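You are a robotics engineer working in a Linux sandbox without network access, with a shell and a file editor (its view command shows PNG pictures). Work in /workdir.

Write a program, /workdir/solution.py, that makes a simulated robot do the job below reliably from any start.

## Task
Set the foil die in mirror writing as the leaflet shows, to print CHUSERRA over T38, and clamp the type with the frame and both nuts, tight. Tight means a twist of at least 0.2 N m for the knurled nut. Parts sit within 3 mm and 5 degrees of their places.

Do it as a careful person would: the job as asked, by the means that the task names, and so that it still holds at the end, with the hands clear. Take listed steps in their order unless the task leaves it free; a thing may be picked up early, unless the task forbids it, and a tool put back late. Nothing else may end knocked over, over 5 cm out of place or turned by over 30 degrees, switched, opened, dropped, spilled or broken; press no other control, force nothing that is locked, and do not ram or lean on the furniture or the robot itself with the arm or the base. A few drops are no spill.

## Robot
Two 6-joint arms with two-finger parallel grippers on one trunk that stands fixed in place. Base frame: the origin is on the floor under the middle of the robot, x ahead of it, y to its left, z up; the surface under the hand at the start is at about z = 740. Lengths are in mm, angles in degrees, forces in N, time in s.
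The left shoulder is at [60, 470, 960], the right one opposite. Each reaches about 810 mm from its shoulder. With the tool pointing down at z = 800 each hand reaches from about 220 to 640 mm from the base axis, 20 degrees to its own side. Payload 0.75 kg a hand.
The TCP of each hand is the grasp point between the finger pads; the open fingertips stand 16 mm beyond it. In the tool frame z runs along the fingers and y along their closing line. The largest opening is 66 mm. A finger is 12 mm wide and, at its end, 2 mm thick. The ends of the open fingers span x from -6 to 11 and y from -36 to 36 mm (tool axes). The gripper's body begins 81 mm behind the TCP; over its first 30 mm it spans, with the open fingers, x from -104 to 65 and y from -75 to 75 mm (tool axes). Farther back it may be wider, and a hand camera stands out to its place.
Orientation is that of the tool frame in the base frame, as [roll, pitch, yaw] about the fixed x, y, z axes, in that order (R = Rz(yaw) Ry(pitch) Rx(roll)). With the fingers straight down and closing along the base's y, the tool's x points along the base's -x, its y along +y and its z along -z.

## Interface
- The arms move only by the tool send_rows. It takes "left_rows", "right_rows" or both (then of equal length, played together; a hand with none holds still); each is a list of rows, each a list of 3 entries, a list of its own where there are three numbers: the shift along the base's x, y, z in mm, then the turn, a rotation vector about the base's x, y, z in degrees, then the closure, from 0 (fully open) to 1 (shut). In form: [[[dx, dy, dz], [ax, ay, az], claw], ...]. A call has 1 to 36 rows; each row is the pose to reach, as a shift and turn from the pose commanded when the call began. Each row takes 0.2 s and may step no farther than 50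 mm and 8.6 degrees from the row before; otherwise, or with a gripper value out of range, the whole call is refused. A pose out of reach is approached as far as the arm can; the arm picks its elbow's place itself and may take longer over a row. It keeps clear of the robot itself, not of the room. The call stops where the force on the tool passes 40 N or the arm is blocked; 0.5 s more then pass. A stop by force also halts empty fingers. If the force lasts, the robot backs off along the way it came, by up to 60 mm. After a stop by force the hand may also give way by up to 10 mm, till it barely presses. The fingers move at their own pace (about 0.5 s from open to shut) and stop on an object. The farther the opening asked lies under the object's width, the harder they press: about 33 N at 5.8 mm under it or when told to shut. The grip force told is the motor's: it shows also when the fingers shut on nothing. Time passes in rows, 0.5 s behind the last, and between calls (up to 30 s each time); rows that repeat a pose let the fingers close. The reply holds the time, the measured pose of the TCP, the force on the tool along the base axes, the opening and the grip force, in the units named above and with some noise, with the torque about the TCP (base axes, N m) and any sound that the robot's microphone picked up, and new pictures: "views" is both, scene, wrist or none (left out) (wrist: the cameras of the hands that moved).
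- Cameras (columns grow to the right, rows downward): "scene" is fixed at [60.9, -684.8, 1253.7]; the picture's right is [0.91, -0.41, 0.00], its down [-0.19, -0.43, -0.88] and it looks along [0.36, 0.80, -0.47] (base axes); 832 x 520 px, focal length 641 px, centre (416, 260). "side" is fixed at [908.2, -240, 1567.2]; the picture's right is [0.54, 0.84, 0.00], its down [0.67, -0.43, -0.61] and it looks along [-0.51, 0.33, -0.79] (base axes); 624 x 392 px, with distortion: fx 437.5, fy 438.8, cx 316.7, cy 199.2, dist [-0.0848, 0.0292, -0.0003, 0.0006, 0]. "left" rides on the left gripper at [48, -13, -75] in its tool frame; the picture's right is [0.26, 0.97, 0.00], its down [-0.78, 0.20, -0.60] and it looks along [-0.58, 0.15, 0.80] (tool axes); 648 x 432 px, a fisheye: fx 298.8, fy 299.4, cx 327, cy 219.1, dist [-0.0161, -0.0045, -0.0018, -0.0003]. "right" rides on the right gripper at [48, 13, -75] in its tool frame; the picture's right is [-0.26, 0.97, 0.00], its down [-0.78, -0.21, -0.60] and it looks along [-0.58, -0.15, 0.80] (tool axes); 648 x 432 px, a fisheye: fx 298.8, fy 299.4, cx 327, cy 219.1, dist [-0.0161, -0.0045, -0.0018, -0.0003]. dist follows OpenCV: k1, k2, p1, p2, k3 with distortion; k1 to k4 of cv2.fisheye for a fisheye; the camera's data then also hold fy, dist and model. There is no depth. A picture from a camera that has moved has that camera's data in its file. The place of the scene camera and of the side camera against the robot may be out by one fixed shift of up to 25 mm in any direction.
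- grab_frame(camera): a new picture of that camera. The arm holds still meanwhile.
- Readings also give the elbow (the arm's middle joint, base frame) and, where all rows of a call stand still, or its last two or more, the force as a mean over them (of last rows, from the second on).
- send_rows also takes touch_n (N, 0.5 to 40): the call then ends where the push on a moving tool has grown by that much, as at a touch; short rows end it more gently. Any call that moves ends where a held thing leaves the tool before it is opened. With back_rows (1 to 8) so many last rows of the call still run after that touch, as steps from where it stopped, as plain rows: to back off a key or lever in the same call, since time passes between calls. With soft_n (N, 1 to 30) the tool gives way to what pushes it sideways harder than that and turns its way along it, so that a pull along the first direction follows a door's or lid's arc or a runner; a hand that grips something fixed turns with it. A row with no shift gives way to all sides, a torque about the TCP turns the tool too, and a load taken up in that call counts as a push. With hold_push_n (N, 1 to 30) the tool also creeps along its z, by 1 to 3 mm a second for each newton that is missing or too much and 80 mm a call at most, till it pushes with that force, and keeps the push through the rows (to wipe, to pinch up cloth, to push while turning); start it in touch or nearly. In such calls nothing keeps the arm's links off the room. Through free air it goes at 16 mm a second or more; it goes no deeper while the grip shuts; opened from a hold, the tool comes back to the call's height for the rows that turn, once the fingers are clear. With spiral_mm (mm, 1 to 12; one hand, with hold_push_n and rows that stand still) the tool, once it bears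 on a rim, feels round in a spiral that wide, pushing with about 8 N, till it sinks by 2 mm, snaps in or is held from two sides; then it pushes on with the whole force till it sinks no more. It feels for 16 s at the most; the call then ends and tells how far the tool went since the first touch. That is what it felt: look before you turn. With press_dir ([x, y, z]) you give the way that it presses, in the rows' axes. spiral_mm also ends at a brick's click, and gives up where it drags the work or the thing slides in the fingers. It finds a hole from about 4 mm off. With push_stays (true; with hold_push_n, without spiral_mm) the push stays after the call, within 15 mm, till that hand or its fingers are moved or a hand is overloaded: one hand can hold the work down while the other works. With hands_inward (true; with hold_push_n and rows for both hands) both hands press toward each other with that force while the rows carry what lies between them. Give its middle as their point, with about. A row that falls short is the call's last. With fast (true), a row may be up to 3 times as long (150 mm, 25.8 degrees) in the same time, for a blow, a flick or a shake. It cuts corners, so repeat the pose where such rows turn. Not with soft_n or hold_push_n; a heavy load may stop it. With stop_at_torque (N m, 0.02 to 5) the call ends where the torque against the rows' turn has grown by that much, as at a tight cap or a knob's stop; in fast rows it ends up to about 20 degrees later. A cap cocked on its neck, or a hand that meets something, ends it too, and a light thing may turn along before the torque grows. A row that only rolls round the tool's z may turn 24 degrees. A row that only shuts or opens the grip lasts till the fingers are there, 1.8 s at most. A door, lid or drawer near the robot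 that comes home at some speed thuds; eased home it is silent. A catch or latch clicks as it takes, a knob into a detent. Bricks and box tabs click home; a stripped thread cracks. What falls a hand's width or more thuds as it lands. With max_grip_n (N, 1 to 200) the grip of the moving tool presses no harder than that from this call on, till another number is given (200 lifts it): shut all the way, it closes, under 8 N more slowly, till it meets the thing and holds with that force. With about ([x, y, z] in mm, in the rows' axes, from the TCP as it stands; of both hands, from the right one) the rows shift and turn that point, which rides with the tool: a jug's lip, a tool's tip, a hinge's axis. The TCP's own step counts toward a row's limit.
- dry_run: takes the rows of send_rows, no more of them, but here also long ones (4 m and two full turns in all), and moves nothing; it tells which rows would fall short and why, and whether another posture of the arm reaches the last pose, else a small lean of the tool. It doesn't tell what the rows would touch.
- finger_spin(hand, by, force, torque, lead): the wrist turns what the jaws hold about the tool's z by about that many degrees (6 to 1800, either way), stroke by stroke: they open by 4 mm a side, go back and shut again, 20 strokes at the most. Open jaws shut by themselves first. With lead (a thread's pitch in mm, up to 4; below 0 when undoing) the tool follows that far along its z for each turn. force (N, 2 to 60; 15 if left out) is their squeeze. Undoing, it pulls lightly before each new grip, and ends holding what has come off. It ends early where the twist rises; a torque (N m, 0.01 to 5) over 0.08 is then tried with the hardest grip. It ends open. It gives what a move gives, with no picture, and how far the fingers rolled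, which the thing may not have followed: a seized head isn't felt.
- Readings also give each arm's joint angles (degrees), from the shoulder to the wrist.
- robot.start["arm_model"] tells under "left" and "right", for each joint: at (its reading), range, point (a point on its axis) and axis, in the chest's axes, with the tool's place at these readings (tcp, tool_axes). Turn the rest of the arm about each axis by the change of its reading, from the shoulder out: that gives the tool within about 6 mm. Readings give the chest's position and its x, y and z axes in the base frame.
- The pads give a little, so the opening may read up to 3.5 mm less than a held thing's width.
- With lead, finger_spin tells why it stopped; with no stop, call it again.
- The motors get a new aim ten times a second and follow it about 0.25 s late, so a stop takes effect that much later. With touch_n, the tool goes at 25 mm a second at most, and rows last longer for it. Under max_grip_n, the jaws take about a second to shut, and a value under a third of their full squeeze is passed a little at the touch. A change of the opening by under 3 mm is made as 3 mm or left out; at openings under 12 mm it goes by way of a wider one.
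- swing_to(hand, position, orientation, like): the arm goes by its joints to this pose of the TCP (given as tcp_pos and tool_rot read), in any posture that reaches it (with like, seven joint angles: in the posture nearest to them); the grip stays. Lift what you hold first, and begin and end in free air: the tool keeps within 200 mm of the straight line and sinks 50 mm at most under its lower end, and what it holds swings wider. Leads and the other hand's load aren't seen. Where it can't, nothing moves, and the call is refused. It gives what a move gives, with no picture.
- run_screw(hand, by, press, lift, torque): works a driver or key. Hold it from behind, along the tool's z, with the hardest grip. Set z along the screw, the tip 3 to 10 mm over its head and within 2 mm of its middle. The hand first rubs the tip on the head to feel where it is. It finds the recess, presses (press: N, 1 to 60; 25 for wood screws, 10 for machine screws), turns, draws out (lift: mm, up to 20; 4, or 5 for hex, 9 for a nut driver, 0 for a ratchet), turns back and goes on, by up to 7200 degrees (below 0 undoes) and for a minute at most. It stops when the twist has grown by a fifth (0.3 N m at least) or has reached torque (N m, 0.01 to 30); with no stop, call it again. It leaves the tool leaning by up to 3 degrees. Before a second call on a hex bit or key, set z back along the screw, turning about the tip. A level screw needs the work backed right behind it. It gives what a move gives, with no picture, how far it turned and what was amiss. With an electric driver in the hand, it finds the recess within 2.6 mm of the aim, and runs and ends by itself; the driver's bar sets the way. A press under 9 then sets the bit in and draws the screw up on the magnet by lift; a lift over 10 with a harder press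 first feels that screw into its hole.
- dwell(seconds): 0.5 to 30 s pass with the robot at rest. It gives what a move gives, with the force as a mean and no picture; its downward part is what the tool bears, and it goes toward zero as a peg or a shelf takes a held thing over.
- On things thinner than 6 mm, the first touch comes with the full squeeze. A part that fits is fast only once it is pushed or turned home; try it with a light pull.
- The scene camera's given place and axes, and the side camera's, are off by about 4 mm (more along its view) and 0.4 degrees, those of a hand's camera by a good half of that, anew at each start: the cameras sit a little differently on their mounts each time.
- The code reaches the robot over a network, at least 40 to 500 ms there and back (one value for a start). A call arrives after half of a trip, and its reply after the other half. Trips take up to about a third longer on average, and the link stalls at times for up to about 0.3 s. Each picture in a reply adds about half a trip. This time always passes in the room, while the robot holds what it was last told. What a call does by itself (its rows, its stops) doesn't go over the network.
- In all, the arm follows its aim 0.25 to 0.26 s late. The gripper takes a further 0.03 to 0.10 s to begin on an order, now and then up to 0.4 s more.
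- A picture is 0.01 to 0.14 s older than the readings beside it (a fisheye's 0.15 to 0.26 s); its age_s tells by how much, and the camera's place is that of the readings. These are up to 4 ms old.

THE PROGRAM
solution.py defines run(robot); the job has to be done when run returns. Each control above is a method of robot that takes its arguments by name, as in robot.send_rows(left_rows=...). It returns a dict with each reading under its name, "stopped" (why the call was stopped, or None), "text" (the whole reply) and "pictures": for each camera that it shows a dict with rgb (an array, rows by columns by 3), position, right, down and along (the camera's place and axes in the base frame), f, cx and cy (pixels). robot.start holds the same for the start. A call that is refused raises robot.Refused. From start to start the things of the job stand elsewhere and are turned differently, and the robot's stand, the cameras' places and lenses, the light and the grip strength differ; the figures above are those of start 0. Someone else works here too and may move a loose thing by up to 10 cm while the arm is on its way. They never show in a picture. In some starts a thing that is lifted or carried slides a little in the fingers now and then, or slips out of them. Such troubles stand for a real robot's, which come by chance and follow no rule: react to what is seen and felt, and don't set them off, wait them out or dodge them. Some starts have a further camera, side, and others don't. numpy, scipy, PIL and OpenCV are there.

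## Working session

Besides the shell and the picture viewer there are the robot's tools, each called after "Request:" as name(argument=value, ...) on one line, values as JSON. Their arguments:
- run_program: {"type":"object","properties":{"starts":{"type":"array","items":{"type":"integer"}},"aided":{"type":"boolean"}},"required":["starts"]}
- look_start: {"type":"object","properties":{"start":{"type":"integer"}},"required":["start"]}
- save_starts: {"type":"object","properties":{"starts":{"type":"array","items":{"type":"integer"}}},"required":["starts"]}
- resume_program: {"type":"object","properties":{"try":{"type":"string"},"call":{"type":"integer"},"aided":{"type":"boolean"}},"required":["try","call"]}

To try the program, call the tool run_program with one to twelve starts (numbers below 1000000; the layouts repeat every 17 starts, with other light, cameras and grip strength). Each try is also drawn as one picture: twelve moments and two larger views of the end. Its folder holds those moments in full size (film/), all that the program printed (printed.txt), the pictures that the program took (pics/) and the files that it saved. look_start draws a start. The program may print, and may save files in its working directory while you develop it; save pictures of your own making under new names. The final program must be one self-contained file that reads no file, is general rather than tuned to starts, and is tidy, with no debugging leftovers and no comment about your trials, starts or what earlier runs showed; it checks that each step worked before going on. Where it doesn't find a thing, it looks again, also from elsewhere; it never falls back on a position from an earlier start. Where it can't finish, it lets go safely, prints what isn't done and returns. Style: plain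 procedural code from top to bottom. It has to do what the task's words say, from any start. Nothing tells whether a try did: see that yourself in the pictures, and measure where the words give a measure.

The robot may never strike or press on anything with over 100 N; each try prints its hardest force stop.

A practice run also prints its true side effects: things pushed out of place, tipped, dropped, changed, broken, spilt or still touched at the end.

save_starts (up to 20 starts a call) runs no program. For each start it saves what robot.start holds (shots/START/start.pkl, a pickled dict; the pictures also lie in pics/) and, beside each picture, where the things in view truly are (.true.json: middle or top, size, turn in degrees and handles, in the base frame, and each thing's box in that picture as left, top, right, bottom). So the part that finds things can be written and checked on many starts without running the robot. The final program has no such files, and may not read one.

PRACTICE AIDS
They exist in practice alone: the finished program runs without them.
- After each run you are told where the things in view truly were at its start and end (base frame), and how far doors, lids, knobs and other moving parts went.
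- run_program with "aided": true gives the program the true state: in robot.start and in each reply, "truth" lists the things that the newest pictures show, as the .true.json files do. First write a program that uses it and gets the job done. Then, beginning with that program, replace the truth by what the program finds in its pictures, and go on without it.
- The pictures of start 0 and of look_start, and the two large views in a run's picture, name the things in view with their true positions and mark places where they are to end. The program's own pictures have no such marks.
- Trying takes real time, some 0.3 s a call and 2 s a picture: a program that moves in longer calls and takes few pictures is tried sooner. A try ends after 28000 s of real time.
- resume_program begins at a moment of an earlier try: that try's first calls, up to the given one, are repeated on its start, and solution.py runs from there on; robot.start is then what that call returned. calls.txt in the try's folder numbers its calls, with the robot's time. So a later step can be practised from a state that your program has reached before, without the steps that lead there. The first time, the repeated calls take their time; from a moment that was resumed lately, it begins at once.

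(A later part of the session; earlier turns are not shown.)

```bash
cd /workdir; cat p/82_seat.py p/84_clamp.py p/90_job.py
```

```text
# ---------------------------------------------------------------- setting the type

ROLL = 6.0  # a type goes in leaning by this much, so that one edge of its foot finds the pocket's wall
PRESS = -2.5  # and is aimed this far under the pocket's floor


def rolled(seat, along, inside, height):
    """A leaning type's pose in the holder, by its low edge: along the row, inside the wall and above the rim."""
    return (seat.pose @ shift(along, seat.wall * (12.4 - inside), HOLDER_TOP - POCKET_FLOOR + height)
            @ turn(X, -seat.wall * ROLL) @ shift(0, -seat.wall * 12, 0))


def type_seats():
    """The places of the types in the holder. Mirror writing runs against the holder's x."""
    seats = []
    for text, row in (("CHUSERRA", ROW_Y), ("T38", -ROW_Y)):
        edge = sum(WIDTHS[glyph] + 0.6 for glyph in text) / 2
        for index, glyph in enumerate(text):
            last = index == len(text) - 1
            seat = Record(kind="type", name="type " + glyph, glyph=glyph, width=16, tilt=30, shyness=50 if last else 5, put=seat_type,
                          pose=shift(edge - 0.3 - WIDTHS[glyph] / 2, row, POCKET_FLOOR), wall=1 if S.holder.pose[0, 1] < 0 else -1,
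                          snug=min(0.4 + 0.6 * index, 1.3), last=last, tolerance=2.2)
            seat.ways = np.array([[rolled(seat, -5, 2, 0), seat.pose]])
            seats.append(seat)
            edge -= WIDTHS[glyph] + 0.6
    return seats


def in_holder(arm):
    """The load's pose in the holder's frame."""
    return inverse(S.holder.pose) @ tool_pose(arm) @ arm.hold


def tool_for(arm, pose):
    """The tool pose that gives the load a pose in the holder's frame."""
    return S.holder.pose @ pose @ inverse(arm.hold)


def aim_at(arm, pose):
    """Takes the load over a pose in the holder, and looks how both lie."""
    view = look(arm, overlook(arm, tool_for(arm, pose)))
    see_load(arm, view)
    see_holder(view, (S.holder.pose @ pose)[:3, 3])


def seat_type(arm, seat, attempt):
    """Dips the held type's low edge into the pocket, draws it to the wall, rights it and slides it up to its neighbour.

    The last type of a row has no room to slide in the pocket, so it slides up just above the rim.
    """
    thing, entry = arm.load, 2 + attempt if seat.last else -9
    upright = lambda along: tool_for(arm, seat.pose @ shift(along, 0, PRESS))
    down = lambda: in_holder(arm)[2, 3] < POCKET_FLOOR + 3
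    aim_at(arm, rolled(seat, -9, 2.2, 0))
    land(arm, tool_for(arm, rolled(seat, -9, 2.2, 26)), 0.8)
    move(arm, tool_for(arm, rolled(seat, -9, 2.2, 3)), pace=3)
    if seat.last:
        land(arm, tool_for(arm, rolled(seat, entry, 2.2, 3)), 9, S.holder.pose[:3, 0], 0)
    move(arm, *(tool_for(arm, rolled(seat, entry, inside, -4.7)) for inside in (2.2, -2.3)), upright(entry), pace=1.5)
    for beyond in () if seat.last else (1, 2.5, 4):
        if down() and in_holder(arm)[0, 3] < seat.pose[0, 3] + seat.snug - 1.6:
            move(arm, upright(entry), upright(seat.snug + beyond), pace=1.5)
    if not down():
        move(arm, shift(0, 0, 34) @ arm.goal)
        return False
    if seat.last:
        move(arm, upright(0), pace=1.5)
    thing.pose, thing.seat = S.holder.pose @ shift(in_holder(arm)[0, 3], *seat.pose[1:3, 3]), seat
    check_type(thing, let_go(arm, 26))
    return True


def offset(thing):
    """How far a seated type stands from its place, along its row."""
    return (inverse(S.holder.pose @ thing.seat.pose) @ thing.pose)[0, 3]


def face_sights(thing, views):
    """For each view that shows a seated type's face: how far from its place it seems to be, and the slope of the line of sight."""
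    for view in views:
        see_holder(view, place(thing))
        score, _, _, pose = match_face(thing, view, [thing.glyph], 15)
        spot, eye = (inverse(S.holder.pose @ thing.seat.pose) @ [pose, view.pose])[:, :3, 3]
        if score > 0.7 and pose[:3, 0] @ thing.pose[:3, 0] > 0:
            yield spot[:2], (eye - spot)[:2] / (eye[2] - TYPE_HEIGHT)


def check_type(thing, *views):
    """Tells whether a type stands down in its pocket, as views from two sides agree. If not, it counts as loose again."""
    seat, sights = thing.seat, []
    for spot, slope in face_sights(thing, chain(views, close_views(place(thing) + 15 * UP, 4))):
        for other_spot, other_slope in sights:
            (x, y), base = (spot + other_spot) / 2, norm(slope - other_slope)
            if base > 0.35 and norm(spot - other_spot) < 0.5 + 2.5 * base and abs(y) < 1.7:
                thing.pose = S.holder.pose @ seat.pose @ shift(x, 0, 0)
                return True
        sights.append((spot, slope))
    thing.seat = None
    if len(sights) > 1:
        lines = np.concatenate([np.c_[np.eye(2), -slope] for _, slope in sights])
        thing.pose = S.holder.pose @ seat.pose @ shift(*np.linalg.lstsq(lines, np.ravel([spot for spot, _ in sights]), None)[0])
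    else:
        find_again(thing)
    return False


def slide_type(thing):
    """Grips a seated type again and slides it to its place."""
    grips, widths, _ = grips_on(thing)
    cost = np.where(np.tile(widths == 16, 2), efforts(thing.pose @ grips, 26, room_without(thing)), np.inf)
    thing.seat.tolerance += 0.2
    if np.isfinite(cost.min()):
        arm, grip = easiest(cost, grips)
        set_jaws(arm, 26)
        see_holder(look(arm, overlook(arm, thing.pose @ grip)), place(thing))
        if close_on(arm, thing.pose @ grip, 16):
            thing.pose = shift(*pull(arm, -offset(thing) * S.holder.pose[:3, 0], 1)) @ thing.pose
        check_type(thing, let_go(arm, 26))


def rows_in_order(seats):
    """Looks along both rows and slides a type that stands far from its place. Tells whether all stand in theirs."""
    if not all(map(fill, seats)):
        return False
    views = [view for x in (25, -25) for view in close_views(apply(S.holder.pose, np.array([[x, 0, STUD_TOP]]))[0], 2)]
    types = [thing for thing in of_kind("type") if thing.seat]
    if not all(check_type(thing, *sorted(views, key=lambda view: norm(view.pose[:3, 3] - place(thing)))) for thing in types):
        return False
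    excess, worst = best_of((abs(offset(thing)) - thing.seat.tolerance, thing) for thing in types)
    if excess > 0:
        slide_type(worst)
    return excess <= 0


# ---------------------------------------------------------------- clamping

FRAME_SEAT = POCKET_FLOOR + FOOT_HEIGHT
NUT_SEAT = FRAME_SEAT + 8
THREAD_START = STUD_TOP - 4
NUT_WIDTH, NUT_JAWS = 24.6, 33.0
# Twists at the wrist in N m, which include some friction of its joint: a nut is snug, is tight, is turned no further.
SNUG, TIGHT, UTMOST = 0.19, 0.3, 0.4


def clamp_seats():
    """The places of the frame and of the two nuts, these at the top of their threads."""
    frame = shift(0, 0, FRAME_SEAT)
    seats = [Record(kind="frame", name="the frame", glyph=None, width=60, tilt=20, shyness=0, put=seat_frame, pose=frame,
                    ways=frame[None, None])]
    for x, name in ((STUD_X, "the first nut"), (-STUD_X, "the second nut")):
        nut = shift(x, 0, THREAD_START)
        seats.append(Record(kind="nut", name=name, glyph=None, width=NUT_WIDTH, tilt=10, shyness=0, put=seat_nut, pose=nut,
                            ways=nut @ turn(Z, np.arange(0, 360, 30))[:, None]))
    return seats


def feel_in(arm):
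    """Lets the hand feel round for the hole and push the load home."""
    S.reply = S.robot.send_rows(**{arm.name + "_rows": [[[0, 0, 0], [0, 0, 0], arm.closure]] * 2},
                                hold_push_n=5, spiral_mm=3, press_dir=[0, 0, -1])
    restart(arm)
    arm.astray = True


def put_over_studs(arm, pose):
    """Lowers the load over the studs to a pose in the holder. Tells whether it got there; if not, it is lifted again."""
    over = placed(pose, np.r_[pose[:2, 3], STUD_TOP + 7])
    land(arm, tool_for(arm, over), 0.9)
    move(arm, tool_for(arm, shift(0, 0, -15) @ over), pace=1.5)
    if in_holder(arm)[2, 3] > STUD_TOP - 1.4:
        feel_in(arm)
    elif pose[2, 3] < THREAD_START:
        move(arm, tool_for(arm, shift(0, 0, -3) @ pose), pace=2)
    if in_holder(arm)[2, 3] < pose[2, 3] + 2.6 and holding(arm):
        return True
    move(arm, shift(0, 0, 30) @ arm.goal)
    return False


def height_on_studs(thing, view, likely):
    """How high in the holder a view shows the frame or a nut; infinite if it does not show it over its studs."""
    see_holder(view, place(thing))
    x, lowest = (0, FRAME_SEAT) if thing.kind == "frame" else (thing.seat.pose[0, 3], NUT_SEAT)
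    poses = [S.holder.pose @ shift(x, 0, height) for height in (likely, *np.arange(lowest, STUD_TOP + 3, 4))]
    share = refit_from(poses, thing, [view], [0.3, 0.3, 0.3, 0.3, 0.3, 3], (4, 3, 2, 2), 0.05)
    return (inverse(S.holder.pose) @ thing.pose)[2, 3] if share > 0.5 else np.inf


def sits_at(thing, view, height):
    """Whether the frame or a nut is down on its studs to about a height, by a view or else by further ones."""
    return any(height_on_studs(thing, one, height) < height + 3.5 for one in chain([view], close_views(place(thing) + 15 * UP, 3)))


def seat_frame(arm, seat, attempt):
    frame = arm.load
    aim_at(arm, shift(0, 45 * (-1) ** attempt, 0) @ seat.pose)
    if not put_over_studs(arm, seat.pose):
        return False
    frame.pose = S.holder.pose @ seat.pose
    if sits_at(frame, let_go(arm, WIDEST), FRAME_SEAT):
        frame.pose, frame.seat = S.holder.pose @ seat.pose, seat
    else:
        find_again(frame)
    return True


def seat_nut(arm, seat, attempt):
    nut, ways = arm.load, seat.ways[:, 0]
    pose = ways[effort(arm, tool_for(arm, ways), NUT_JAWS, room_without(nut)).argmin()]
    aim_at(arm, pose)
    if not put_over_studs(arm, pose):
        return False
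    nut.pose, nut.seat = S.holder.pose @ seat.pose, seat
    if not sits_at(nut, let_go(arm, NUT_JAWS), THREAD_START):
        nut.seat = None
        find_again(nut)
    return True


def reach_round(nut, height):
    """Brings open jaws round a nut on its stud, upright. Gives the arm and the angle by which it has room to turn."""
    for span in (90, 45):
        yaws = np.arange(0, 360, 7.5) - np.linspace(0, span, 5)[:, None]
        tools = shift(nut.seat.pose[0, 3], 0, height) @ turn(Z, yaws) @ DOWN @ shift(-0.5, 0, -PAD[2])
        cost = efforts(S.holder.pose @ tools, NUT_JAWS, room_without(nut)).mean(0)
        if np.isfinite(cost.min()):
            arm, tool = easiest(cost, tools[0])
            set_jaws(arm, NUT_JAWS)
            see_holder(look(arm, overlook(arm, S.holder.pose @ tool)), place(nut))
            land(arm, S.holder.pose @ shift(0, 0, 16) @ tool, 2)
            move(arm, S.holder.pose @ tool, pace=3)
            return arm, span
    raise Unfinished("the fingers have no room to turn a nut")


def stroke(arm, span, limit):
    """Turns the gripped nut clockwise with the wrist alone, in small steps once it resists. Gives the twist that it reached.

    The stroke ends early at a limit of twist, or where the nut begins to pry the fingers open or to push the hand aside.
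    """
    start, rest, angle, twists, narrowest = tool_pose(arm)[:3, 3], arm.aim, 0, [0.0], opening(arm)
    while angle < span:
        angle = min(angle + (22.5 if limit == SNUG and twists[-1] < SNUG - 0.04 else 4), span)
        play(arm, [rest - [0, 0, 0, 0, 0, angle * arm.side]], fast=True)
        twists.append(-forward(arm, read_joints(arm))[:3, 2] @ S.reply[arm.name + "_wrist_torque"])
        narrowest = min(narrowest, opening(arm))
        if np.mean(twists[-2:]) > limit or opening(arm) > narrowest + 0.6 or norm((tool_pose(arm)[:3, 3] - start)[:2]) > 2.5:
            break
    return np.convolve(twists, [0.5, 0.5], "valid").max()


def turn_nut(seat, wanted):
    """One round of strokes on a nut. Tells whether it is down on the frame and has taken the wanted twist.

    Turning lets the other joints creep, so the shoulder is eased off its friction and all aims counter the drift.
    """
    if not fill(seat):
        return False
    nut = next(thing for thing in S.things if thing.seat is seat)
    arm, span = reach_round(nut, NUT_SEAT + (7 if wanted == SNUG else 5))
    q, centre, arm.direction[1] = joints_for(arm, arm.goal), arm.goal[:3, 3], 0
    rest = q - lag(arm, q)
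    for _ in range(14 if wanted == SNUG else 2):
        play(arm, [rest] * 2, fast=True)
        gripped = abs(set_jaws(arm, 0) + 0.9 - NUT_WIDTH) < 2.8
        twist = stroke(arm, span, SNUG if wanted == SNUG else UTMOST) if gripped else 0
        set_jaws(arm, NUT_JAWS)
        arm.goal = tool_pose(arm)
        if not gripped or twist > wanted or norm(arm.goal[:3, 3] - centre) > 4:
            break
        rest = rest - (read_joints(arm) - q) * [0.4, 0.4, 0.4, 0.4, 0.4, 0]
    view = let_go(arm, NUT_JAWS)
    if not gripped and not sits_at(nut, view, THREAD_START):
        nut.seat = None
        find_again(nut)
    return twist > wanted and sits_at(nut, view, NUT_SEAT)


# ---------------------------------------------------------------- the job

def plan_clearing(thing, seat):
    """A neighbour that keeps the hand from a thing, and the plan to move it aside; or no plan."""
    neighbours = [other for other in near(thing, 200) if other in movable() or other.kind == "type" and other.seat and not S.frame.seat]
    neighbours.sort(key=lambda other: norm(place(other) - place(thing)))
    for count, neighbour in enumerate(neighbours, 1):
        wanted = plan_move(thing, seat, neighbours[:count])
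        if wanted:
            S.reserved = S.reserved + [apply(thing.pose @ wanted.grip @ wanted.twist, np.r_[BODY_POINTS, spread(FINGER_POINTS, WIDEST)])]
            plan = plan_move(neighbour, None)
            if plan:
                neighbour.seat = None
                return neighbour, plan
    return thing, None


def advance(thing, seat):
    """Moves a thing once: into its seat if it can, else to a better place; or first clears a neighbour out of its way."""
    plan = plan_move(thing, seat)
    if not plan:
        thing, plan = plan_clearing(thing, seat)
    if not plan and thing is S.frame:
        rake_frame()
    elif not plan:
        raise Unfinished("a part cannot be gripped")
    elif pick(thing, plan):
        if not plan.seat:
            put_down(plan.arm, plan)
        elif not any(seat.put(plan.arm, seat, attempt) for attempt in range(4)):
            raise Mishap("the part does not go in")


def strays(seat):
    """The types and nuts that lie loose on the holder. Types that follow an empty seat in its row are in its way, and count as such."""
    for thing in of_kind("type"):
        if thing.seat and thing.seat.pose[1, 3] == seat.pose[1, 3] and thing.seat.pose[0, 3] < seat.pose[0, 3]:
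            thing.seat = None
    return [thing for thing in movable() if thing is not S.frame and gap_to_plate(thing, S.holder.pose[None, None])[0] == 0]


def fill(seat):
    """One step towards having the right part in a seat. Tells whether it is there."""
    if not holder_in_reach():
        return False
    if any(thing.seat is seat for thing in S.things):
        return True
    spot, in_the_way = (S.holder.pose @ seat.pose)[:3, 3], strays(seat)
    matching = [thing for thing in loose(seat.kind) if thing.glyph == seat.glyph]
    unread = [thing for thing in loose("type") if not thing.glyph and seat.kind == "type"]
    if in_the_way:
        advance(in_the_way[0], None)
    elif matching:
        advance(min(matching, key=lambda thing: norm(place(thing) - spot)), seat)
    elif any(not thing.examined for thing in unread):
        examine(place(next(thing for thing in unread if not thing.examined)))
    elif unread:
        advance(max(unread, key=lambda thing: lean(thing.pose)), None)
    elif not search(spot) and not clear_up(survey()) and not search(spot):
        raise Unfinished("the part was not found")
    return False


def persist(what, step, *arguments):
    """Repeats a step until it tells that all is done, getting over mishaps on the way."""
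    troubled, S.task = False, what
    for _ in range(40):
        try:
            if troubled:
                recover()
                troubled = False
            if step(*arguments):
                return
        except (Mishap, S.robot.Refused):
            troubled = True
    raise Unfinished("too many tries")


def find_parts():
    views = get_bearings()
    locate(S.holder, views)
    locate(S.frame, views)
    clear_up(views)


def set_die(types, frame, nuts):
    for seat in types:
        persist("setting " + seat.name, fill, seat)
    persist("lining up the type", rows_in_order, types)
    for seat in (frame, *nuts):
        persist("putting on " + seat.name, fill, seat)
    for twist in (SNUG, TIGHT, TIGHT):
        for seat in nuts:
            persist("tightening " + seat.name, turn_nut, seat, twist)


def do_job():
    find_parts()
    persist("bringing the holder within reach", holder_in_reach)
    frame, *nuts = clamp_seats()
    set_die(type_seats(), frame, nuts)


def run(robot):
    S.robot, S.reply, S.things, S.reserved, S.task = robot, robot.start, [], [], "finding the parts"
    S.arms = [Record(name=name, side=side, shoulder=np.array([60.0, 470 * side, 960]), error=np.zeros(9), bias=np.zeros((2, 6)),
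                     direction=np.ones(6), closure=0.0, mat_colour=(0, 0), load=None, parked=True, astray=False)
              for name, side in (("left", 1), ("right", -1))]
    S.holder = Record(kind="holder", shape=HOLDER_SHAPE, pose=np.eye(4), glyph=None, seat=None, target=None)
    S.frame = Record(kind="frame", shape=FRAME_SHAPE, pose=np.eye(4), glyph=None, seat=None)
    try:
        do_job()
    except Exception as trouble:
        print(f"Not done: {S.task} and all that follows ({trouble}).")
    for step in (set_aside, lower_load, park):
        for arm in S.arms:
            with suppress(Mishap, Unfinished, robot.Refused):
                step(arm)
```

```bash
cd /workdir; cat tt.sh tr.sh res.sh build.sh d2.py; cat exp/traces.py; cat exp/spy.py; ls runs/024_start0 | head -30
```

```text
cat runs/$1*/trace.txt | sed -E 's/ +/ /g; s/\[ /[/g; s/ \]/]/g; s/\.0,/,/g' | grep -v "land ->\|find_bodies -> .*\[\]$" | cut -c1-${2:-200}
# tr.sh run from to [width]: condensed trace
grep -vE "find_bodies -> \[v[0-9]*\]\[\]|land ->|in_holder|find_plates \[" runs/$1/trace.txt | sed -E 's/ +/ /g; s/\[ /[/g; s/ \]/]/g' | awk -v a=$2 -v b=$3 '$1>=a && $1<=b' | cut -c1-${4:-150}
# res.sh statefile [extra]: dev build that resumes from a saved state
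echo "def do_job(): resume('/workdir/$1')" > exp/x_go.py
bash build.sh dev exp/x_res.py exp/x_go.py $2
# build.sh [dev tail extra] ; no args -> clean build
cat p/*.py > solution.py
if [ -n "$1" ]; then python3 - "$@" <<'PY'
import sys
t=open('exp/spy.py').read().replace("exec(open('/workdir/exp/traces.py').read()) if 0 else None\n","").replace('TRACES\n',open('exp/traces.py').read()+''.join(open(f).read() for f in sys.argv[1:] if f!='dev'))
open('solution.py','a').write(t)
PY
fi
python3 -c "import ast;ast.parse(open('solution.py').read())"
from dev import *
class Lazy(dict):
    def __missing__(s,n): s[n]=mkview(n); return s[n]
def mkview(n,margin=3):
    d=R.V[n]; arm=S.arms[d['arm']=='right']; arm.mat_colour=R.V[n]['colour']
    P=forward(arm,d['q']); rgb=np.ascontiguousarray(cv2.imread(f'{R.dir}/v{n}.png')[...,::-1])
    S.reply={'pictures':{arm.name:dict(rgb=rgb,f=d['focal'][0],fy=d['focal'][1],cx=d['centre'][0],cy=d['centre'][1],dist=d['lens'])},arm.name+'_tcp_pos':P[:3,3],arm.name+'_tool_rot':Rotation.from_matrix(P[:3,:3]).as_euler('xyz',degrees=True),arm.name+'_grip_width':d['opening']}
    v=new_view(arm,margin); v.n=n; v.truth=d['truth']; return v
R=Record()
def openrun(d):
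    R.dir=d if '/' in d else 'runs/'+d; R.LOG,R.V,mat,A=pickle.load(open(R.dir+'/log.pkl','rb')); mkarms()
    for arm,a in zip(S.arms,A): arm.error,arm.mount,arm.bias=a; arm.load=None; arm.direction=np.ones(6)
    S.mat=Record(kind='mat',shape=MAT_SHAPE,pose=mat); S.reserved=[]; S.things=[]; R.v=Lazy(); return R.v
def world(n):
    S.things=[]
    for kind,g,pose,seat,held in R.V[n]['things']:
        t=Record(kind=kind,glyph=g,pose=pose,seat=seat or None,examined=False,tipped=15<lean(pose)<60,shape=TYPE_SHAPES[g] if kind=='type' else dict(nut=NUT_SHAPE,holder=HOLDER_SHAPE,frame=FRAME_SHAPE)[kind]); S.things.append(t)
        if held: arm=S.arms[R.V[n]['arm']=='right']; arm.load=t; arm.hold=R.V[n]['hold']
        if kind=='holder': S.holder=t
def crop(v,p,im=None,r=60,sc=3):
    im=bgr(v) if im is None else im; k=im.shape[1]/648; c=(project(v,np.array(p,float))*k).astype(int); r=int(r*k)
    im=cv2.copyMakeBorder(im,r,r,r,r,cv2.BORDER_CONSTANT); c=np.clip(c,0,[648*k-1,432*k-1]).astype(int)
    return cv2.resize(im[c[1]:c[1]+2*r,c[0]:c[0]+2*r],None,fx=sc/k,fy=sc/k,interpolation=cv2.INTER_CUBIC)
def grey(a): return cv2.cvtColor(np.uint8(np.clip(a*127+127,0,255)),cv2.COLOR_GRAY2BGR)
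def ds(x): return f"<{x.glyph or x.kind} {place(x)} yaw {heading(x.pose):.0f} lean {lean(x.pose):.0f}>" if x else 'None'
import types as _t; _t.Record=Record
def state(f): return pickle.load(open(f,'rb'))
for n in ('examine','search','find_again','put_down','seat_type','seat_frame','seat_nut','drag','recover','advance','locate','slide_type','feel_in','rake_frame','plan_clearing'): trace(n,True)
trace('find_bodies',post=lambda r,*a:desc(a[0][-3:])+desc(r))
trace('plan_move',post=lambda r,*a:desc(r))
trace('still_there',post=lambda r,t,v:f'{r} {desc(v)} {desc(t)}')
trace('pick',post=lambda r,t,p:f'{r} width {opening(p.arm)}')
trace('land',post=lambda r,arm,pose,*a:f'miss {tool_pose(arm)[:3,3]-pose[:3,3]}')
trace('see_load',post=lambda r,arm,v:f'{desc(v)} {desc(arm.load)} hold {arm.hold[:3,3]}')
_rf=refit_from; SHARE=[0]
def refit_from(*a,**k):
    SHARE[0]=_rf(*a,**k); return SHARE[0]
_sh=see_holder
def see_holder(v,*a):
    try: _sh(v,*a)
    finally:
        if not hasattr(v,'told') or SHARE[0]<.6: say('see_holder',desc(v),desc(S.holder),f's{SHARE[0]:.2f}'); v.told=1
trace('find_plate',post=lambda r,v,p,h:f'{r} {desc(p)}')
_fs=face_sights; SIGHTS=[]
def face_sights(t,views):
    SIGHTS.clear()
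    for s in _fs(t,views): SIGHTS.append(s); yield s
trace('check_type',post=lambda r,t,*v:f'{t.glyph} {r} '+(f'{offset(t):.1f}' if r else desc(t))+' '+' '.join(f'{a}/{np.round(b*10).astype(int)}' for a,b in SIGHTS))
trace('height_on_studs',post=lambda r,t,v,l:f'{t.kind} {r:.1f} likely {l} s{SHARE[0]:.2f} {desc(v)} {desc(t)}')
_ih=in_holder; LASTIH=[0]
def in_holder(arm):
    r=_ih(arm)
    if LASTIH[0]!=len(LOG): say('in_holder ->',desc(r)); LASTIH[0]=len(LOG)
    return r
trace('stroke',post=lambda r,arm,span,l:f'{r:.2f} q5 {read_joints(arm)[5]:.0f}/{span} w {opening(arm)} f {S.reply[arm.name+"_finger_force"]} at {(inverse(S.holder.pose)@tool_pose(arm)@shift(0,0,14))[:3,3]}')
trace('turn_nut',post=lambda r,s,w:f'{s.name} {w} {r}')
trace('holder_target',post=lambda r:f'{desc(r)} yaw {heading(r):.0f} from {desc(S.holder)} mat {desc(S.mat.pose)} {heading(S.mat.pose):.1f}')
_ps=persist
def persist(what,*a):
    say('=====',what); 
    try: _ps(what,*a)
    finally: snap(str(len(LOG)))


# ================================================================ DEV TAIL
import pickle, time, traceback
np.set_printoptions(precision=1, suppress=True, linewidth=200)
import types as _t; Record.__module__='types'; _t.Record=Record
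class Unp(pickle.Unpickler):
    def find_class(s,m,n): return Record if n in('Record','SimpleNamespace') else super().find_class(m,n)
LOG=[]; TR=open('trace.txt','w'); NPIC=[0]; TRUTH={}; DEPTH=[0]; VIEWS=[]
def say(*a): print('%4d %4.0f'%(len(LOG),S.reply['clock']),'  '*DEPTH[0],*a,file=TR,flush=True)
class Spy:
    def __init__(s,r): s.r=r
    def __getattr__(s,k):
        f=getattr(s.r,k)
        if not callable(f) or k=='Refused': return f
        def g(**kw):
            r=f(**kw)
            LOG.append((k,kw,{a:b for a,b in r.items() if a!='pictures'}))
            if r.get('truth'): TRUTH['now']=r['truth']
            if r['stopped']: say('STOPPED',r['stopped'])
            if 'out of reach' in r['text']: say('SHORT',[l for l in r['text'].split('\n') if 'out of reach' in l])
            return r
        return g
NAMES={'three':'3','eight':'8','six':'6'}
def tname(t):
    n=t['name']
    return NAMES.get(n.split()[1],n.split()[1].upper()) if n.endswith(' type') else n.split()[-1]
def cen(y): return y.pose[:3,3]+y.pose[:3,2]*dict(type=14,nut=5,holder=20,frame=4)[y.kind]
def desc(x,cmp=True):
    if isinstance(x,Record):
        if hasattr(x,'shape'):
            s=f"<{x.glyph or x.kind} {cen(x)} yaw {heading(x.pose):.1f} lean {lean(x.pose):.0f}"
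            T=[t for t in TRUTH.get('now',[]) if (t['name'].endswith(' type') if x.kind=='type' else tname(t)==x.kind)]
            t=min(T,key=lambda t:norm(cen(x)-t['centre']),default=None)
            if cmp and t and norm(cen(x)-t['centre'])<25: s+=f" |{tname(t)} d{cen(x)-t['centre']} yaw {t['yaw']:.0f} tilt {t['tilt']}"
            return s+'>'
        if hasattr(x,'shoulder'): return x.name
        if hasattr(x,'twist'): return f"plan({x.arm.name} w{x.width} j{x.jaws} th{180-lean(x.grip):.0f} tw{norm(difference(x.twist,np.eye(4))[:3]):.0f} {'SEAT' if x.seat else 'put'})"
        if hasattr(x,'ways'): return 'seat '+x.name
        if hasattr(x,'rgb'): return f'v{x.n}'
    if isinstance(x,np.ndarray): return str(x[:3,3]) if x.shape==(4,4) else str(x) if x.size<7 else '..'
    if isinstance(x,list): return '['+' '.join(desc(y) for y in x)+']'
    if callable(x): return 'f'
    return f'{x:.2f}' if isinstance(x,float) else str(x)
def trace(name,pre=False,post=None):
    f=globals()[name]
    def g(*a,**k):
        if pre: say(name,*map(desc,a)); DEPTH[0]+=1
        t0=time.time()
        try: r=f(*a,**k)
        except Exception as e: say(name,'raises',repr(e)); raise
        finally: DEPTH[0]-=pre
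        if post: say(name,'->',post(r,*a),'(%.0fs)'%(time.time()-t0) if not pre and time.time()-t0>2 else '')
        return r
    globals()[name]=g
_nv=new_view
def new_view(arm,margin=3):
    v=_nv(arm,margin); v.n=len(VIEWS); cv2.imwrite(f'v{v.n}.png',v.rgb[...,::-1],[cv2.IMWRITE_PNG_COMPRESSION,1])
    VIEWS.append(dict(arm=arm.name,q=v.q,opening=v.opening,pose=v.pose,focal=v.focal,centre=v.centre,lens=v.lens,mount=arm.mount,colour=arm.mat_colour,truth=TRUTH.get('now'),call=len(LOG),
        things=[(t.kind,t.glyph,t.pose,bool(t.seat),t is arm.load) for t in S.things],hold=getattr(arm,'hold',None)))
    return v
def snap(tag):
    keep=Record(things=S.things,arms=S.arms,mat=S.mat,errors=S.errors,holder=S.holder,frame=S.frame,reserved=S.reserved)
    puts=[(t.seat,t.seat.put) for t in S.things if t.seat]
    for s,_ in puts: s.put=None
    pickle.dump(keep,open(f'state_{tag}.pkl','wb'))
    for s,p in puts: s.put=p
exec(open('/workdir/exp/traces.py').read()) if 0 else None
TRACES
_dj=do_job
def do_job():
    try: _dj(); say('DONE')
    except Exception: say(traceback.format_exc()[-1500:]); raise
_run=run
def run(robot):
    if robot.start.get('truth'): TRUTH['now']=robot.start['truth']
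    try: _run(Spy(robot))
    except Exception: print(traceback.format_exc()[-1200:])
    finally:
        pickle.dump((LOG,VIEWS,S.mat.pose,[(a.error,a.mount,a.bias) for a in S.arms]),open('log.pkl','wb'))
calls.txt
film
film.png
log.pkl
pics
printed.txt
solution.py
state_116.pkl
state_138.pkl
state_155.pkl
state_173.pkl
state_278.pkl
state_435.pkl
state_81.pkl
state_99.pkl
trace.txt
v0.png
v1.png
v10.png
v100.png
v101.png
v102.png
v103.png
v104.png
v105.png
v106.png
v107.png
v108.png
v109.png
v11.png
```

```bash
cd /workdir; cat p/45_shapes.py p/55_find.py
```

```text
# ---------------------------------------------------------------- shapes of the things

MAT_SIZE = np.array([236.0, 640.0])
WIDTHS = dict(zip("CHUSERAT386BO", (14, 16, 15, 12, 13, 14, 15, 14, 12, 13, 13, 14, 15)))
TYPE_HEIGHT, FACE_HEIGHT, FOOT_HEIGHT = 28.0, 26.5, 8.0
HOLDER_TOP, POCKET_FLOOR, STUD_TOP, STUD_X, ROW_Y = 20.0, 13.0, 40.0, 75.0, 18.0

# The faces of the type from above, one digit of brightness for each square mm.
FACES = {"CHUSERA": """
.............. 1111111..111111. ..111...111111. ....1111...1 111111111111. 1......111111. 1..111333111133
.3567777631... 1577776226777751 167773.26788761 .267777752.. 1578777777763 ...13677777773 .....27872...11
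178644579962.. .36997311379963. .27831..279972. .4986456883. .68655579974. ..15996559983. .....49995....1
184....169971. ..4996....6994.. ..67.....6996.. .494...1697. .661...6996.. ..2896..28971. ....1699871...1
173.....28994. ..4996....6994.. ..67.....6996.. .371...16981 .44....6996.. ..4995..28971. ....2898573...1
.2.......6997. ..4996....6994.. ..671....6996.. ..1..1368983 .1121..6995.. ..4995..28971. ....4997275...1
.........59981 ..499611116994.. ..671....6996.. ..136789997. ..164.16995.. ..2896..28971. ....6995.571..1
.........49983 ..499877778994.. ..671....6996.. .2689999973. ..178778995.. ..16984248971. ...28992.283..1
.........59983 ..599755558994.. ..671....6996.. 1699998752.. ..177568995.. ...1699889971. ...499821275..1
.........59981 ..4996....6994.. ..671....6996.. 49997531.... ..163..6995.. ....599538971. ...6998888971.1
141......6997. ..4996....6994.. ..571....6995.. 49962....141 12.2...6995.. ...3897118971. ..28995334583.1
471.....28994. ..4996....6994.. ..482...17994.. 4994.....383 461....6995.. ..17994.28971. ..49971...175.1
483....169961. ..4996....6994.. ..2861.159982.. 1895....1584 482....6995.. ..49971.28971. .17995.....571.
388644579861.. .269972..379952. ...488779984... .48864457884 486554579973. .38983.148973. .489961...15851
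.356677652.... 1678876226787751 ....3677752.... ..2577776641 3788878888871 37775..3777761 1677773...46763
.............. 1111111..111111. ......111...... ............ 111111111111. .111.......11. ..............1""", "T386BO": """
.1111111111111 .....1111... ............. ............. .............. .......11......
16877777777763 ..146777763. ..136777641.. .146777531... ...35677777751 ...146676642...
18755799755683 .1689855696. .16897479861. .2886579862.. ..48986689963. ..268865689741.
173..5996..273 .49994..286. .38983.38984. .286..169961. .17995.17994.. .279841.138983.
172..4996..161 .59982...54. .59982.28995. .163...38994. .28983.17994.. .59961....59961
.2...4996...2. .49993...... .49982.28994. .......18996. .17993.17994.. .7994.....39983
.....5996..... .16997321... .27995259972. ...3454489981 ..4896237994.. 18983.....28994
.....5996..... ..3799874... ..379888973.. .168988899981 ..2699889994.. 38983.....28994
.....5996..... .26897552... .16896359862. .599952279983 .27986448993.. 38983.....28994
.....5996..... 179972...... .59971.17995. 189971..79981 .6996..17983.. 38983.....28994
.....5996..... 38995.....1. 17996...79971 18997..179971 17994..17993.. 17994.....39983
.....5996..... 38995....361 17996...69971 18997..28995. 17994...7993.. .5995.....59961
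.....5996..... 179972...583 .69971.17996. .69981.49982. .6995..17994.. .38983...27983.
...13699731... .37997445881 .27996469972. .3899548984.. .379854589952. ..489743479841.
...37788873... ..246777765. ..256777652.. ..25787762... ..257777777751 ...367777753...
....111111.... .....1111... .....111..... ....1111..... .....111111111 .....13331....."""}
GLYPHS = {glyph: cv2.resize(np.float32([list(row) for row in rows.replace(".", "0").split()[index::len(glyphs)]]), None,
                            fx=4, fy=4, interpolation=cv2.INTER_CUBIC)[2:-2, 2:-2]
          for glyphs, rows in FACES.items() for index, glyph in enumerate(glyphs)}


def ring(corners):
    corners = np.array(corners, float)
    return np.stack([corners, np.roll(corners, -1, 0)], 1)


def rectangle(x, y0, y1, z):
    return ring([(-x, y0, z), (x, y0, z), (x, y1, z), (-x, y1, z)])


def circle(x, z, radius, count=16):
    angle = np.arange(count) * 2 * np.pi / count
    return ring(np.c_[x + radius * np.cos(angle), radius * np.sin(angle), np.full(count, z)])


def prism(lower, upper):
    return np.concatenate([lower, upper, np.stack([lower[:, 0], upper[:, 0]], 1)])


def block(x, y0, y1, z0, z1):
    return prism(rectangle(x, y0, y1, z0), rectangle(x, y0, y1, z1))


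def new_shape(edges, boxes, spacing):
    """A shape has points along its edges, to be looked for in pictures, and boxes (x0, y0, z0, x1, y1, z1) that hide things."""
    edges = np.concatenate(edges)
    span = edges[:, 1] - edges[:, 0]
    counts = np.maximum(norm(span) // spacing, 1).astype(int)
    which = np.repeat(np.arange(len(edges)), counts)
    share = np.concatenate([np.arange(1, count + 1) / (count + 1) for count in counts])
    return Record(points=edges[which, 0] + span[which] * share[:, None], along=unit(span)[which], which=which,
                  boxes=np.sort(np.reshape(boxes, (-1, 2, 3)).astype(float), 1))


def type_shape(glyph):
    """The edges of a type's body and, where it is known, of its glyph, which outshine those round the face."""
    x = WIDTHS.get(glyph, 14) / 2
    profile = [(12, 0), (12, FOOT_HEIGHT), (8, FOOT_HEIGHT), (8, FACE_HEIGHT)]
    profile += [(-y, z) for y, z in profile[::-1]]
    edges = [prism(*(ring([(side, y, z) for y, z in profile]) for side in (-x, x)))]
    if glyph:
        edges = [edges[0][edges[0][..., 2].min(1) < FACE_HEIGHT]]
        fine = cv2.resize(GLYPHS[glyph], None, fx=4, fy=4, interpolation=cv2.INTER_CUBIC)
        for contour in cv2.findContours(np.uint8(fine > 4.5), cv2.RETR_LIST, cv2.CHAIN_APPROX_NONE)[0]:
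            corners = (contour[::20, 0] - np.array(fine.shape[::-1]) / 2 + 0.5) * [1, -1] / 16
            edges.append(ring(np.c_[corners, np.full(len(corners), TYPE_HEIGHT - 0.3)]))
    return new_shape(edges, [(-x, -12, 0, x, 12, FOOT_HEIGHT), (-x, -8, 0, x, 8, FACE_HEIGHT)], 1.6)


def plate_boxes(x, y, long_x, short_x, near, far, z0, z1):
    """The boxes that make up a plate with a long and a short opening."""
    return ([(-x, y0, z0, x, y1, z1) for y0, y1 in ((far, y), (-near, near), (-y, -far))]
            + [(side * end, 0, z0, side * x, row * y, z1) for side in (1, -1) for end, row in ((long_x, 1), (short_x, -1))])


MAT_SHAPE = new_shape([block(118, -320, 320, TABLE - MAT, 0)], [(-118, -320, TABLE - MAT, 118, 320, 0)], 8)
HOLDER_SHAPE = new_shape(
    [block(92.3, -40, 40, 0, HOLDER_TOP), block(59, 5.4, 30.6, POCKET_FLOOR, HOLDER_TOP),
     block(20.5, -30.6, -5.4, POCKET_FLOOR, HOLDER_TOP)],
    plate_boxes(92.3, 40, 59, 20.5, 5.4, 30.6, 0, HOLDER_TOP) + [(-92.3, -40, 0, 92.3, 40, POCKET_FLOOR)]
    + [(x - 4, -4, 0, x + 4, 4, STUD_TOP) for x in (-STUD_X, STUD_X)], 3)
FRAME_SHAPE = new_shape(
    [block(90, -30, 30, 0, 8), block(59.7, 9.2, 26.8, 0, 8), block(21.3, -26.8, -9.2, 0, 8),
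     circle(STUD_X, 8, 4.6), circle(-STUD_X, 8, 4.6)], plate_boxes(90, 30, 59.7, 21.3, 9.2, 26.8, 0, 8), 3)
NUT_SHAPE = new_shape([circle(0, 10, 13, 32), circle(0, 0, 13, 32), circle(0, 10, 4)],
                      [(-x, -y, 0, x, y, 10) for x, y in ((12.4, 3.4), (11.1, 6.4), (9.1, 9.1), (6.4, 11.1), (3.4, 12.4))], 3)
TYPE_SHAPES = {glyph: type_shape(glyph) for glyph in [*WIDTHS, None]}


def type_skin():
    """Patches of a type's surface: their middles, and their normals as long as their areas."""
    patches = []
    for low, high in np.array([[(-7, -12, 0), (7, 12, FOOT_HEIGHT)], [(-7, -8, FOOT_HEIGHT), (7, 8, TYPE_HEIGHT - 0.5)]]):
        for axis in np.eye(3):
            cells = np.maximum(np.round((high - low) * (1 - axis) / 4), 1)
            middles = np.stack(grid(*[(np.arange(count) + 0.5) / count for count in cells]), 1)
            area = np.prod(((high - low) / cells)[axis == 0])
            patches += [np.r_[low + (high - low) * (middle + axis * side / 2), axis * side * area] for middle in middles for side in (-1, 1)]
    patches = np.array(patches)
    return patches[(np.abs(patches[:, 2] - FOOT_HEIGHT) > 0.1) | (np.abs(patches[:, 1]) > 8)]


def nut_skin():
    patches = []
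    for x, y, _ in circle(0, 0, 1)[:, 0]:
        patches += [(13 * x, 13 * y, z, 17 * x, 17 * y, 0) for z in (1.7, 5, 8.3)]
        patches += [(radius * x, radius * y, 10, 0, 0, 1.2 * radius) for radius in (5.5, 8.5, 11.5)]
    return np.array(patches)


SKINS = {"type": type_skin(), "nut": nut_skin()}


# ---------------------------------------------------------------- finding the things

LEVEL = [0.01, 0.01, 6, 3, 3, 0.01]
FREE = [5, 5, 6, 3, 3, 2]


def place(thing):
    """The middle of a thing."""
    return thing.pose[:3, 3] + thing.pose[:3, 2] * {"type": 13, "nut": 5}.get(thing.kind, 0)


def near(thing, distance):
    return [other for other in S.things if other is not thing and norm(place(other) - place(thing)) < distance]


def of_kind(*kinds):
    return [thing for thing in S.things if thing.kind in kinds]


def loose(*kinds):
    return [thing for thing in of_kind(*kinds) if not thing.seat]


def riders(thing):
    """What sits in the holder goes with it."""
    return [other for other in S.things if other.seat and thing.kind == "holder"]


def set_pose(thing, pose):
    for rider in riders(thing):
        rider.pose = pose @ inverse(thing.pose) @ rider.pose
    thing.pose = pose


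def ground(points, without=()):
    """The height of the table, mat or plate under some points."""
    height = np.full(points.shape[:-1], TABLE)
    for thing in [S.mat] + [plate for plate in of_kind("holder", "frame") if plate not in without]:
        corner = thing.shape.points.max(0) - [1.5, 1.5, 0]
        within = (np.abs(apply(inverse(thing.pose), points)[..., :2]) < corner[:2]).all(-1)
        height = np.where(within, np.maximum(height, thing.pose[2, 3] + corner[2]), height)
    return height


def rested(poses, points):
    """The poses raised or lowered until the lowest of some points is on the ground."""
    points = apply(poses, points)
    return shift(0, 0, (ground(points) - points[..., 2]).max(-1)) @ poses


def top_view(views, channel, height, step):
    """The mean of a channel over all views, on a level grid round the mat; also the grid and how well it is seen."""
    x, y = np.meshgrid(np.arange(-156, 250, step), np.arange(-460, 460, step))
    points = apply(S.mat.pose, np.dstack([x, y, np.full(x.shape, height - MAT)]))
    total, weights = np.zeros(x.shape), np.full(x.shape, 1e-6)
    for view in views:
        spots, sight = project(view, points), view.pose[:3, 3] - points
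        weight = sample(view.clear, spots) * unit(sight)[..., 2] ** 2 * np.minimum(230 / norm(sight), 1) ** 2
        total, weights = total + weight * sample(getattr(view, channel), spots), weights + weight
    return np.float32(total / weights), points, weights


def views_of(views, spot, count, blockers=()):
    """The nearest views that show the surroundings of a spot."""
    corners = spot + np.stack(grid([-11, 11], [-11, 11], [-4, 9]), 1)
    shown = []
    for view in views:
        eye = view.pose[:3, 3]
        free = sample(view.clear, project(view, corners)) > 0.99
        for blocker in blockers:
            free &= ~hidden(eye, corners, blocker)
        if free.sum() >= 6 and norm(eye - spot) < 340:
            shown.append(view)
    return sorted(shown, key=lambda view: norm(view.pose[:3, 3] - spot))[:count]


def refit(thing, views, spread, reaches=(5, 3, 2, 2), **options):
    """Moves a thing onto its edges in the views. Tells the share of its edge points that agree."""
    parts = [thing] + [rider for rider in riders(thing) if rider.kind == "frame"]
    motion, share = fit(views, parts, spread, reaches, [other for other in near(thing, 150) if other not in parts], **options)
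    set_pose(thing, motion @ thing.pose)
    return share


def refit_from(poses, thing, views, spread, reaches=(5, 3, 2, 2), favour=0.0, **options):
    """Refits a thing from each of some poses and keeps the best outcome, with some favour for the first."""
    trials = []
    for pose in poses:
        set_pose(thing, pose)
        share = refit(thing, views, spread, reaches, **options)
        trials.append((share + (0 if trials else favour), share, thing.pose))
    _, share, pose = best_of(trials)
    set_pose(thing, pose)
    return share


def slid(thing, view, spot, twist):
    """The pose that suits a view best, for a plate that may have slid a little and turned about a spot."""
    x, y, yaw = grid(*[np.arange(-span, span + 0.1, 1.25) for span in (10, 10, twist)])
    motions = shift(spot[0] + x, spot[1] + y, 0) @ turn(Z, yaw) @ shift(-spot[0], -spot[1], 0)
    return scan(view, [thing] + riders(thing), [view.arm.load] if view.arm.load else [], motions) @ thing.pose


def steel_patches(views, plate, height):
    """Poses of the holder or the frame, at a height, on the three steel patches that are most like it."""
    length, width, top = plate.shape.points.max(0)
    steel, points, weights = top_view(views, "steel", height + top, 3)
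    steel *= np.minimum(weights * 3, 1).astype(np.float32) * (ground(points, [plate] + riders(plate)) <= height)
    x, y = np.meshgrid(*[np.arange(-36, 37) * 3] * 2)
    candidates, poses = [], []
    for yaw in range(0, 180, 4):
        along, across = np.abs(np.moveaxis(np.dstack([x, y]) @ turn(Z, yaw)[:2, :2], -1, 0))
        pattern = np.where((along < length) & (across < width), 1, np.where((along < length + 12) & (across < width + 12), -0.8, 0))
        pattern[(plate.kind == "frame" or bool(riders(plate))) & (along < 60) & (np.abs(across - ROW_Y) < 9)] = 0
        match = cv2.filter2D(steel, -1, np.float32(pattern), borderType=cv2.BORDER_CONSTANT)
        candidates.append((match.max(), yaw, points.reshape(-1, 3)[match.argmax()]))
    for _, yaw, spot in sorted(candidates, key=lambda candidate: -candidate[0]):
        if all(norm(spot[:2] - pose[:2, 3]) > 25 for pose in poses):
            poses.append(shift(*spot[:2], height) @ turn(Z, yaw + heading(S.mat.pose)))
    return poses[:3]


def find_plate(views, plate, height=MAT):
    """Moves the holder or the frame to the steel patch whose edges suit it best. Tells whether any does."""
    spread, found = LEVEL if plate.kind == "holder" else FREE, [(0.5, False, plate.pose)]
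    facing = plate.pose[:3, 0] * bool(riders(plate))
    for pose in steel_patches(views, plate, height):
        shown = views_of(views, pose[:3, 3] + 10 * UP, 4)
        for end in (0, 180) if shown else ():
            set_pose(plate, pose @ turn(Z, end))
            starts = [plate.pose, slid(plate, shown[0], pose[:3, 3], 5)]
            refit_from(starts, plate, shown, spread, (10, 7, 5, 3))
            found.append((refit(plate, shown, spread) + 0.04 * plate.pose[:3, 0] @ facing, True, plate.pose))
    _, there, pose = best_of(found)
    set_pose(plate, pose)
    return there


def mark_solids(view):
    """Rates each pixel from -1 to 1 as part of a type or nut: it is brass, or it hides the mat. Black and white say little."""
    rows, columns = np.indices(view.brass.shape)[:, 1::3, 1::3]
    floor, low, high = (ground(at_height(view, np.dstack([columns, rows]), height)) for height in (MAT, MAT + 10, MAT + HOLDER_TOP))
    mat = cv2.erode(np.uint8((floor == MAT) & (low <= MAT) & (high <= MAT)), np.ones((3, 3)))
    mat = cv2.resize(mat, view.brass.shape[::-1], interpolation=cv2.INTER_NEAREST) > 0
    unsure = np.where(view.bright < 75, 0, np.where(view.bright > 235, -0.4, -1))
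    off_mat = cv2.morphologyEx(np.float32(np.maximum(view.brass, unsure)), cv2.MORPH_CLOSE, cv2.getStructuringElement(cv2.MORPH_ELLIPSE, (9, 9)))
    view.solid = np.float16(np.where(mat, np.maximum(view.brass, np.clip((-view.blue - 0.26) / 0.1, -1, 1)), off_mat) * view.clear)


def brass_covered(views, kind, poses):
    """For each pose, the area of brass that a type or nut would cover in the views, less the area of anything else."""
    points, normals = apply(poses, SKINS[kind][:, :3]), SKINS[kind][:, 3:] @ np.swapaxes(poses[..., :3, :3], -1, -2)
    covered = whole = 0
    for view in views:
        area = np.maximum(np.sum(normals * unit(view.pose[:3, 3] - poses[..., None, :3, 3]), -1), 0)
        covered, whole = covered + np.sum(area * sample(view.solid, project(view, points)), -1), whole + area.sum(-1)
    return covered / len(views), covered / whole


def find_body(views, spot, further_views):
    """The type or nut, standing, lying or leaning on the mat's edge, that suits the brass at a spot best."""
    local = apply(inverse(S.mat.pose), spot[None])[0]
    beyond = np.abs(local[:2]) - MAT_SIZE / 2
    outward = S.mat.pose[:3, beyond.argmax()] * np.sign(local[beyond.argmax()])
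    leaning = nudged(np.eye(4), np.r_[np.cross([0, 0, 1], outward) * 28, 0, 0, 0])
    yaws = turn(Z, np.arange(0, 360, 20))
    postures = [("type", yaws[:9], 0), ("type", yaws @ turn(Y, 90), 0), ("type", yaws @ turn(X, 102.5), 0),
                ("nut", yaws[:1], 0), ("nut", yaws[:9] @ turn(X, 90), 0)]
    if abs(beyond.max() - 4) < 22:
        postures += [("type", leaning @ yaws[:9], 1), ("nut", leaning[None], 1)]
    chance, found = np.random.default_rng(0), []
    for kind, turns, tipped in postures:
        shape = TYPE_SHAPES[None] if kind == "type" else NUT_SHAPE
        middle = shift(0, 0, 13 if kind == "type" else 5)
        x, y = grid(np.arange(-9, 10, 4.5), np.arange(-9, 10, 4.5))
        poses = (shift(spot[0] + x, spot[1] + y, spot[2])[:, None] @ turns).reshape(-1, 4, 4)
        for size in (1, 0.7, 0.5, 0.3, 0):
            trials = rested(poses @ inverse(middle), shape.points[::3])
            areas, shares = brass_covered(views, kind, trials)
            order = np.lexsort((-areas, tipped * (lean(trials) < 18)))
            poses = np.repeat(poses[order[:6]], 20, 0)
            steps = chance.normal(0, size, (len(poses), 5)) * [6 * tipped, 6 * tipped, 9, 2, 2] * (np.arange(len(poses)) % 20 > 0)[:, None]
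            poses[:, :3, :3] = Rotation.from_rotvec(steps[:, :3], degrees=True).as_matrix() @ poses[:, :3, :3]
            poses[:, :2, 3] += steps[:, 3:]
        body = Record(kind=kind, shape=shape, pose=trials[order[0]], glyph=None, seat=None, examined=False, tipped=tipped, cover=shares[order[0]])
        found.append((areas[order[0]], body))
    found = sorted(found, key=lambda entry: -entry[0])
    rivals = []
    for area, body in found:
        if area > 0.8 * found[0][0] and found[0][1].cover > 0.45:
            settle(body, views)
            if body.kind == "type":
                read_face(body, further_views)
            rivals.append((area / 1000 + settle(body, views) + 0.1 * bool(body.glyph) - 0.04 * body.tipped, body))
    return best_of(rivals, (0, None))[1]


def levelled(pose, height):
    return shift(pose[0, 3], pose[1, 3], height) @ turn(Z, heading(pose))


def settle(body, views):
    """Refines the pose of a type or nut that stands or lies still. The mat's edge tips it clearly or not at all."""
    if body.tipped and lean(body.pose) < 15:
        body.tipped, body.pose = False, levelled(body.pose, ground(place(body)[None])[0])
    return refit(body, views[:3], FREE if body.tipped else [0.01, 0.01, 8, 3, 3, 0.2], (4, 3, 2, 2), pivot=place(body))


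def match_face(body, view, glyphs, reach=12):
    """The glyph that a type's face shows best: how well, by how much better than the next, which, and the type's pose."""
    x, y = np.meshgrid(np.arange(0.125 - reach, reach, 0.25), -np.arange(0.125 - reach, reach, 0.25))
    scores = {}
    for yaw in (-8, -6, -4, -2, 0, 2, 4, 6, 8):
        pose = body.pose @ turn(Z, yaw)
        points = apply(pose, np.dstack([x, y, np.full(x.shape, TYPE_HEIGHT)]))
        face = sample(view.rgb, project(view, points))[..., :2].mean(2)
        for glyph in glyphs:
            for flip in (0, 2):
                _, score, _, (column, row) = cv2.minMaxLoc(cv2.matchTemplate(face, np.rot90(GLYPHS[glyph], flip).copy(), cv2.TM_CCOEFF_NORMED))
                if score > scores.get((glyph, flip), [-1])[0]:
                    height, width = GLYPHS[glyph].shape
                    middle = shift((column + width / 2) / 4 - reach, reach - (row + height / 2) / 4, 0)
                    scores[glyph, flip] = score, pose @ middle @ turn(Z, 90 * flip)
    (glyph, _), (score, pose) = max(scores.items(), key=lambda entry: entry[1][0])
    return score, score - max([entry[0] for (other, _), entry in scores.items() if other != glyph], default=0), glyph, pose


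def read_face(body, views):
    """Names a type by its face, if the views show that clearly."""
    top = apply(body.pose, np.array([[0, 0, TYPE_HEIGHT]]))[0]
    clarity = lambda view: unit(view.pose[:3, 3] - top) @ body.pose[:3, 2] / norm(view.pose[:3, 3] - top)
    facing = [view for view in views_of(views, top - [0, 0, 3], 9) if unit(view.pose[:3, 3] - top) @ body.pose[:3, 2] > 0.55]
    readings = [match_face(body, view, WIDTHS) for view in sorted(facing, key=clarity)[-2:]]
    score, lead, glyph, pose = best_of(readings, (0, 0, None, None))
    if score > 0.8 and lead > 0.03:
        body.glyph, body.shape, body.pose = glyph, TYPE_SHAPES[glyph], pose


def brass_spots(views):
    """Places where all views agree that there is brass, the clearest first."""
    spots, fixtures = [], chart_heights(fixed_solids())
    for height in (TABLE + 7, MAT + 7, MAT + 20, MAT + 31):
        brass, points, weights = top_view(views, "solid", height, 2)
        brass = np.minimum(brass, top_view(views, "brass", height, 2)[0] + 0.9)
        brass = cv2.GaussianBlur(brass * (weights > 0.1) - np.float32(weights <= 0.1), (0, 0), 2)
        possible = (np.abs(height - 15 - ground(points)) < 15) & (mapped(fixtures, points) < height)
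        peaks = (brass == cv2.dilate(brass, np.ones((9, 9)))) & (brass > 0.3) & possible
        spots += zip(brass[peaks], points[peaks])
    return [spot for _, spot in sorted(spots, key=lambda entry: -entry[0])]


def explained(spot, views):
    """Whether the brass seen at a spot belongs to things that are known."""
    bodies = of_kind("type", "nut")
    behind = [any(norm(np.cross(place(body) - spot, unit(view.pose[:3, 3] - spot))) < 15 for body in bodies) for view in views]
    return all(behind) or any(norm((place(body) - spot)[:2]) < 17 for body in bodies)


def find_bodies(views, wanted=lambda spot: True):
    """Adds the types and nuts that the views show and that are not yet known, and gives them."""
    count = len(S.things)
    for view in views:
        mark_solids(view)
    for spot in filter(wanted, brass_spots(views)):
        shown = views_of(views, spot, 4, of_kind("holder") if ground(spot[None])[0] <= MAT else ())
        body = None if not shown or explained(spot, shown) else find_body(shown, spot, views)
        if body and not [other for other in near(body, 13) if other.kind in ("type", "nut")]:
            S.things.append(body)
    return S.things[count:]
```

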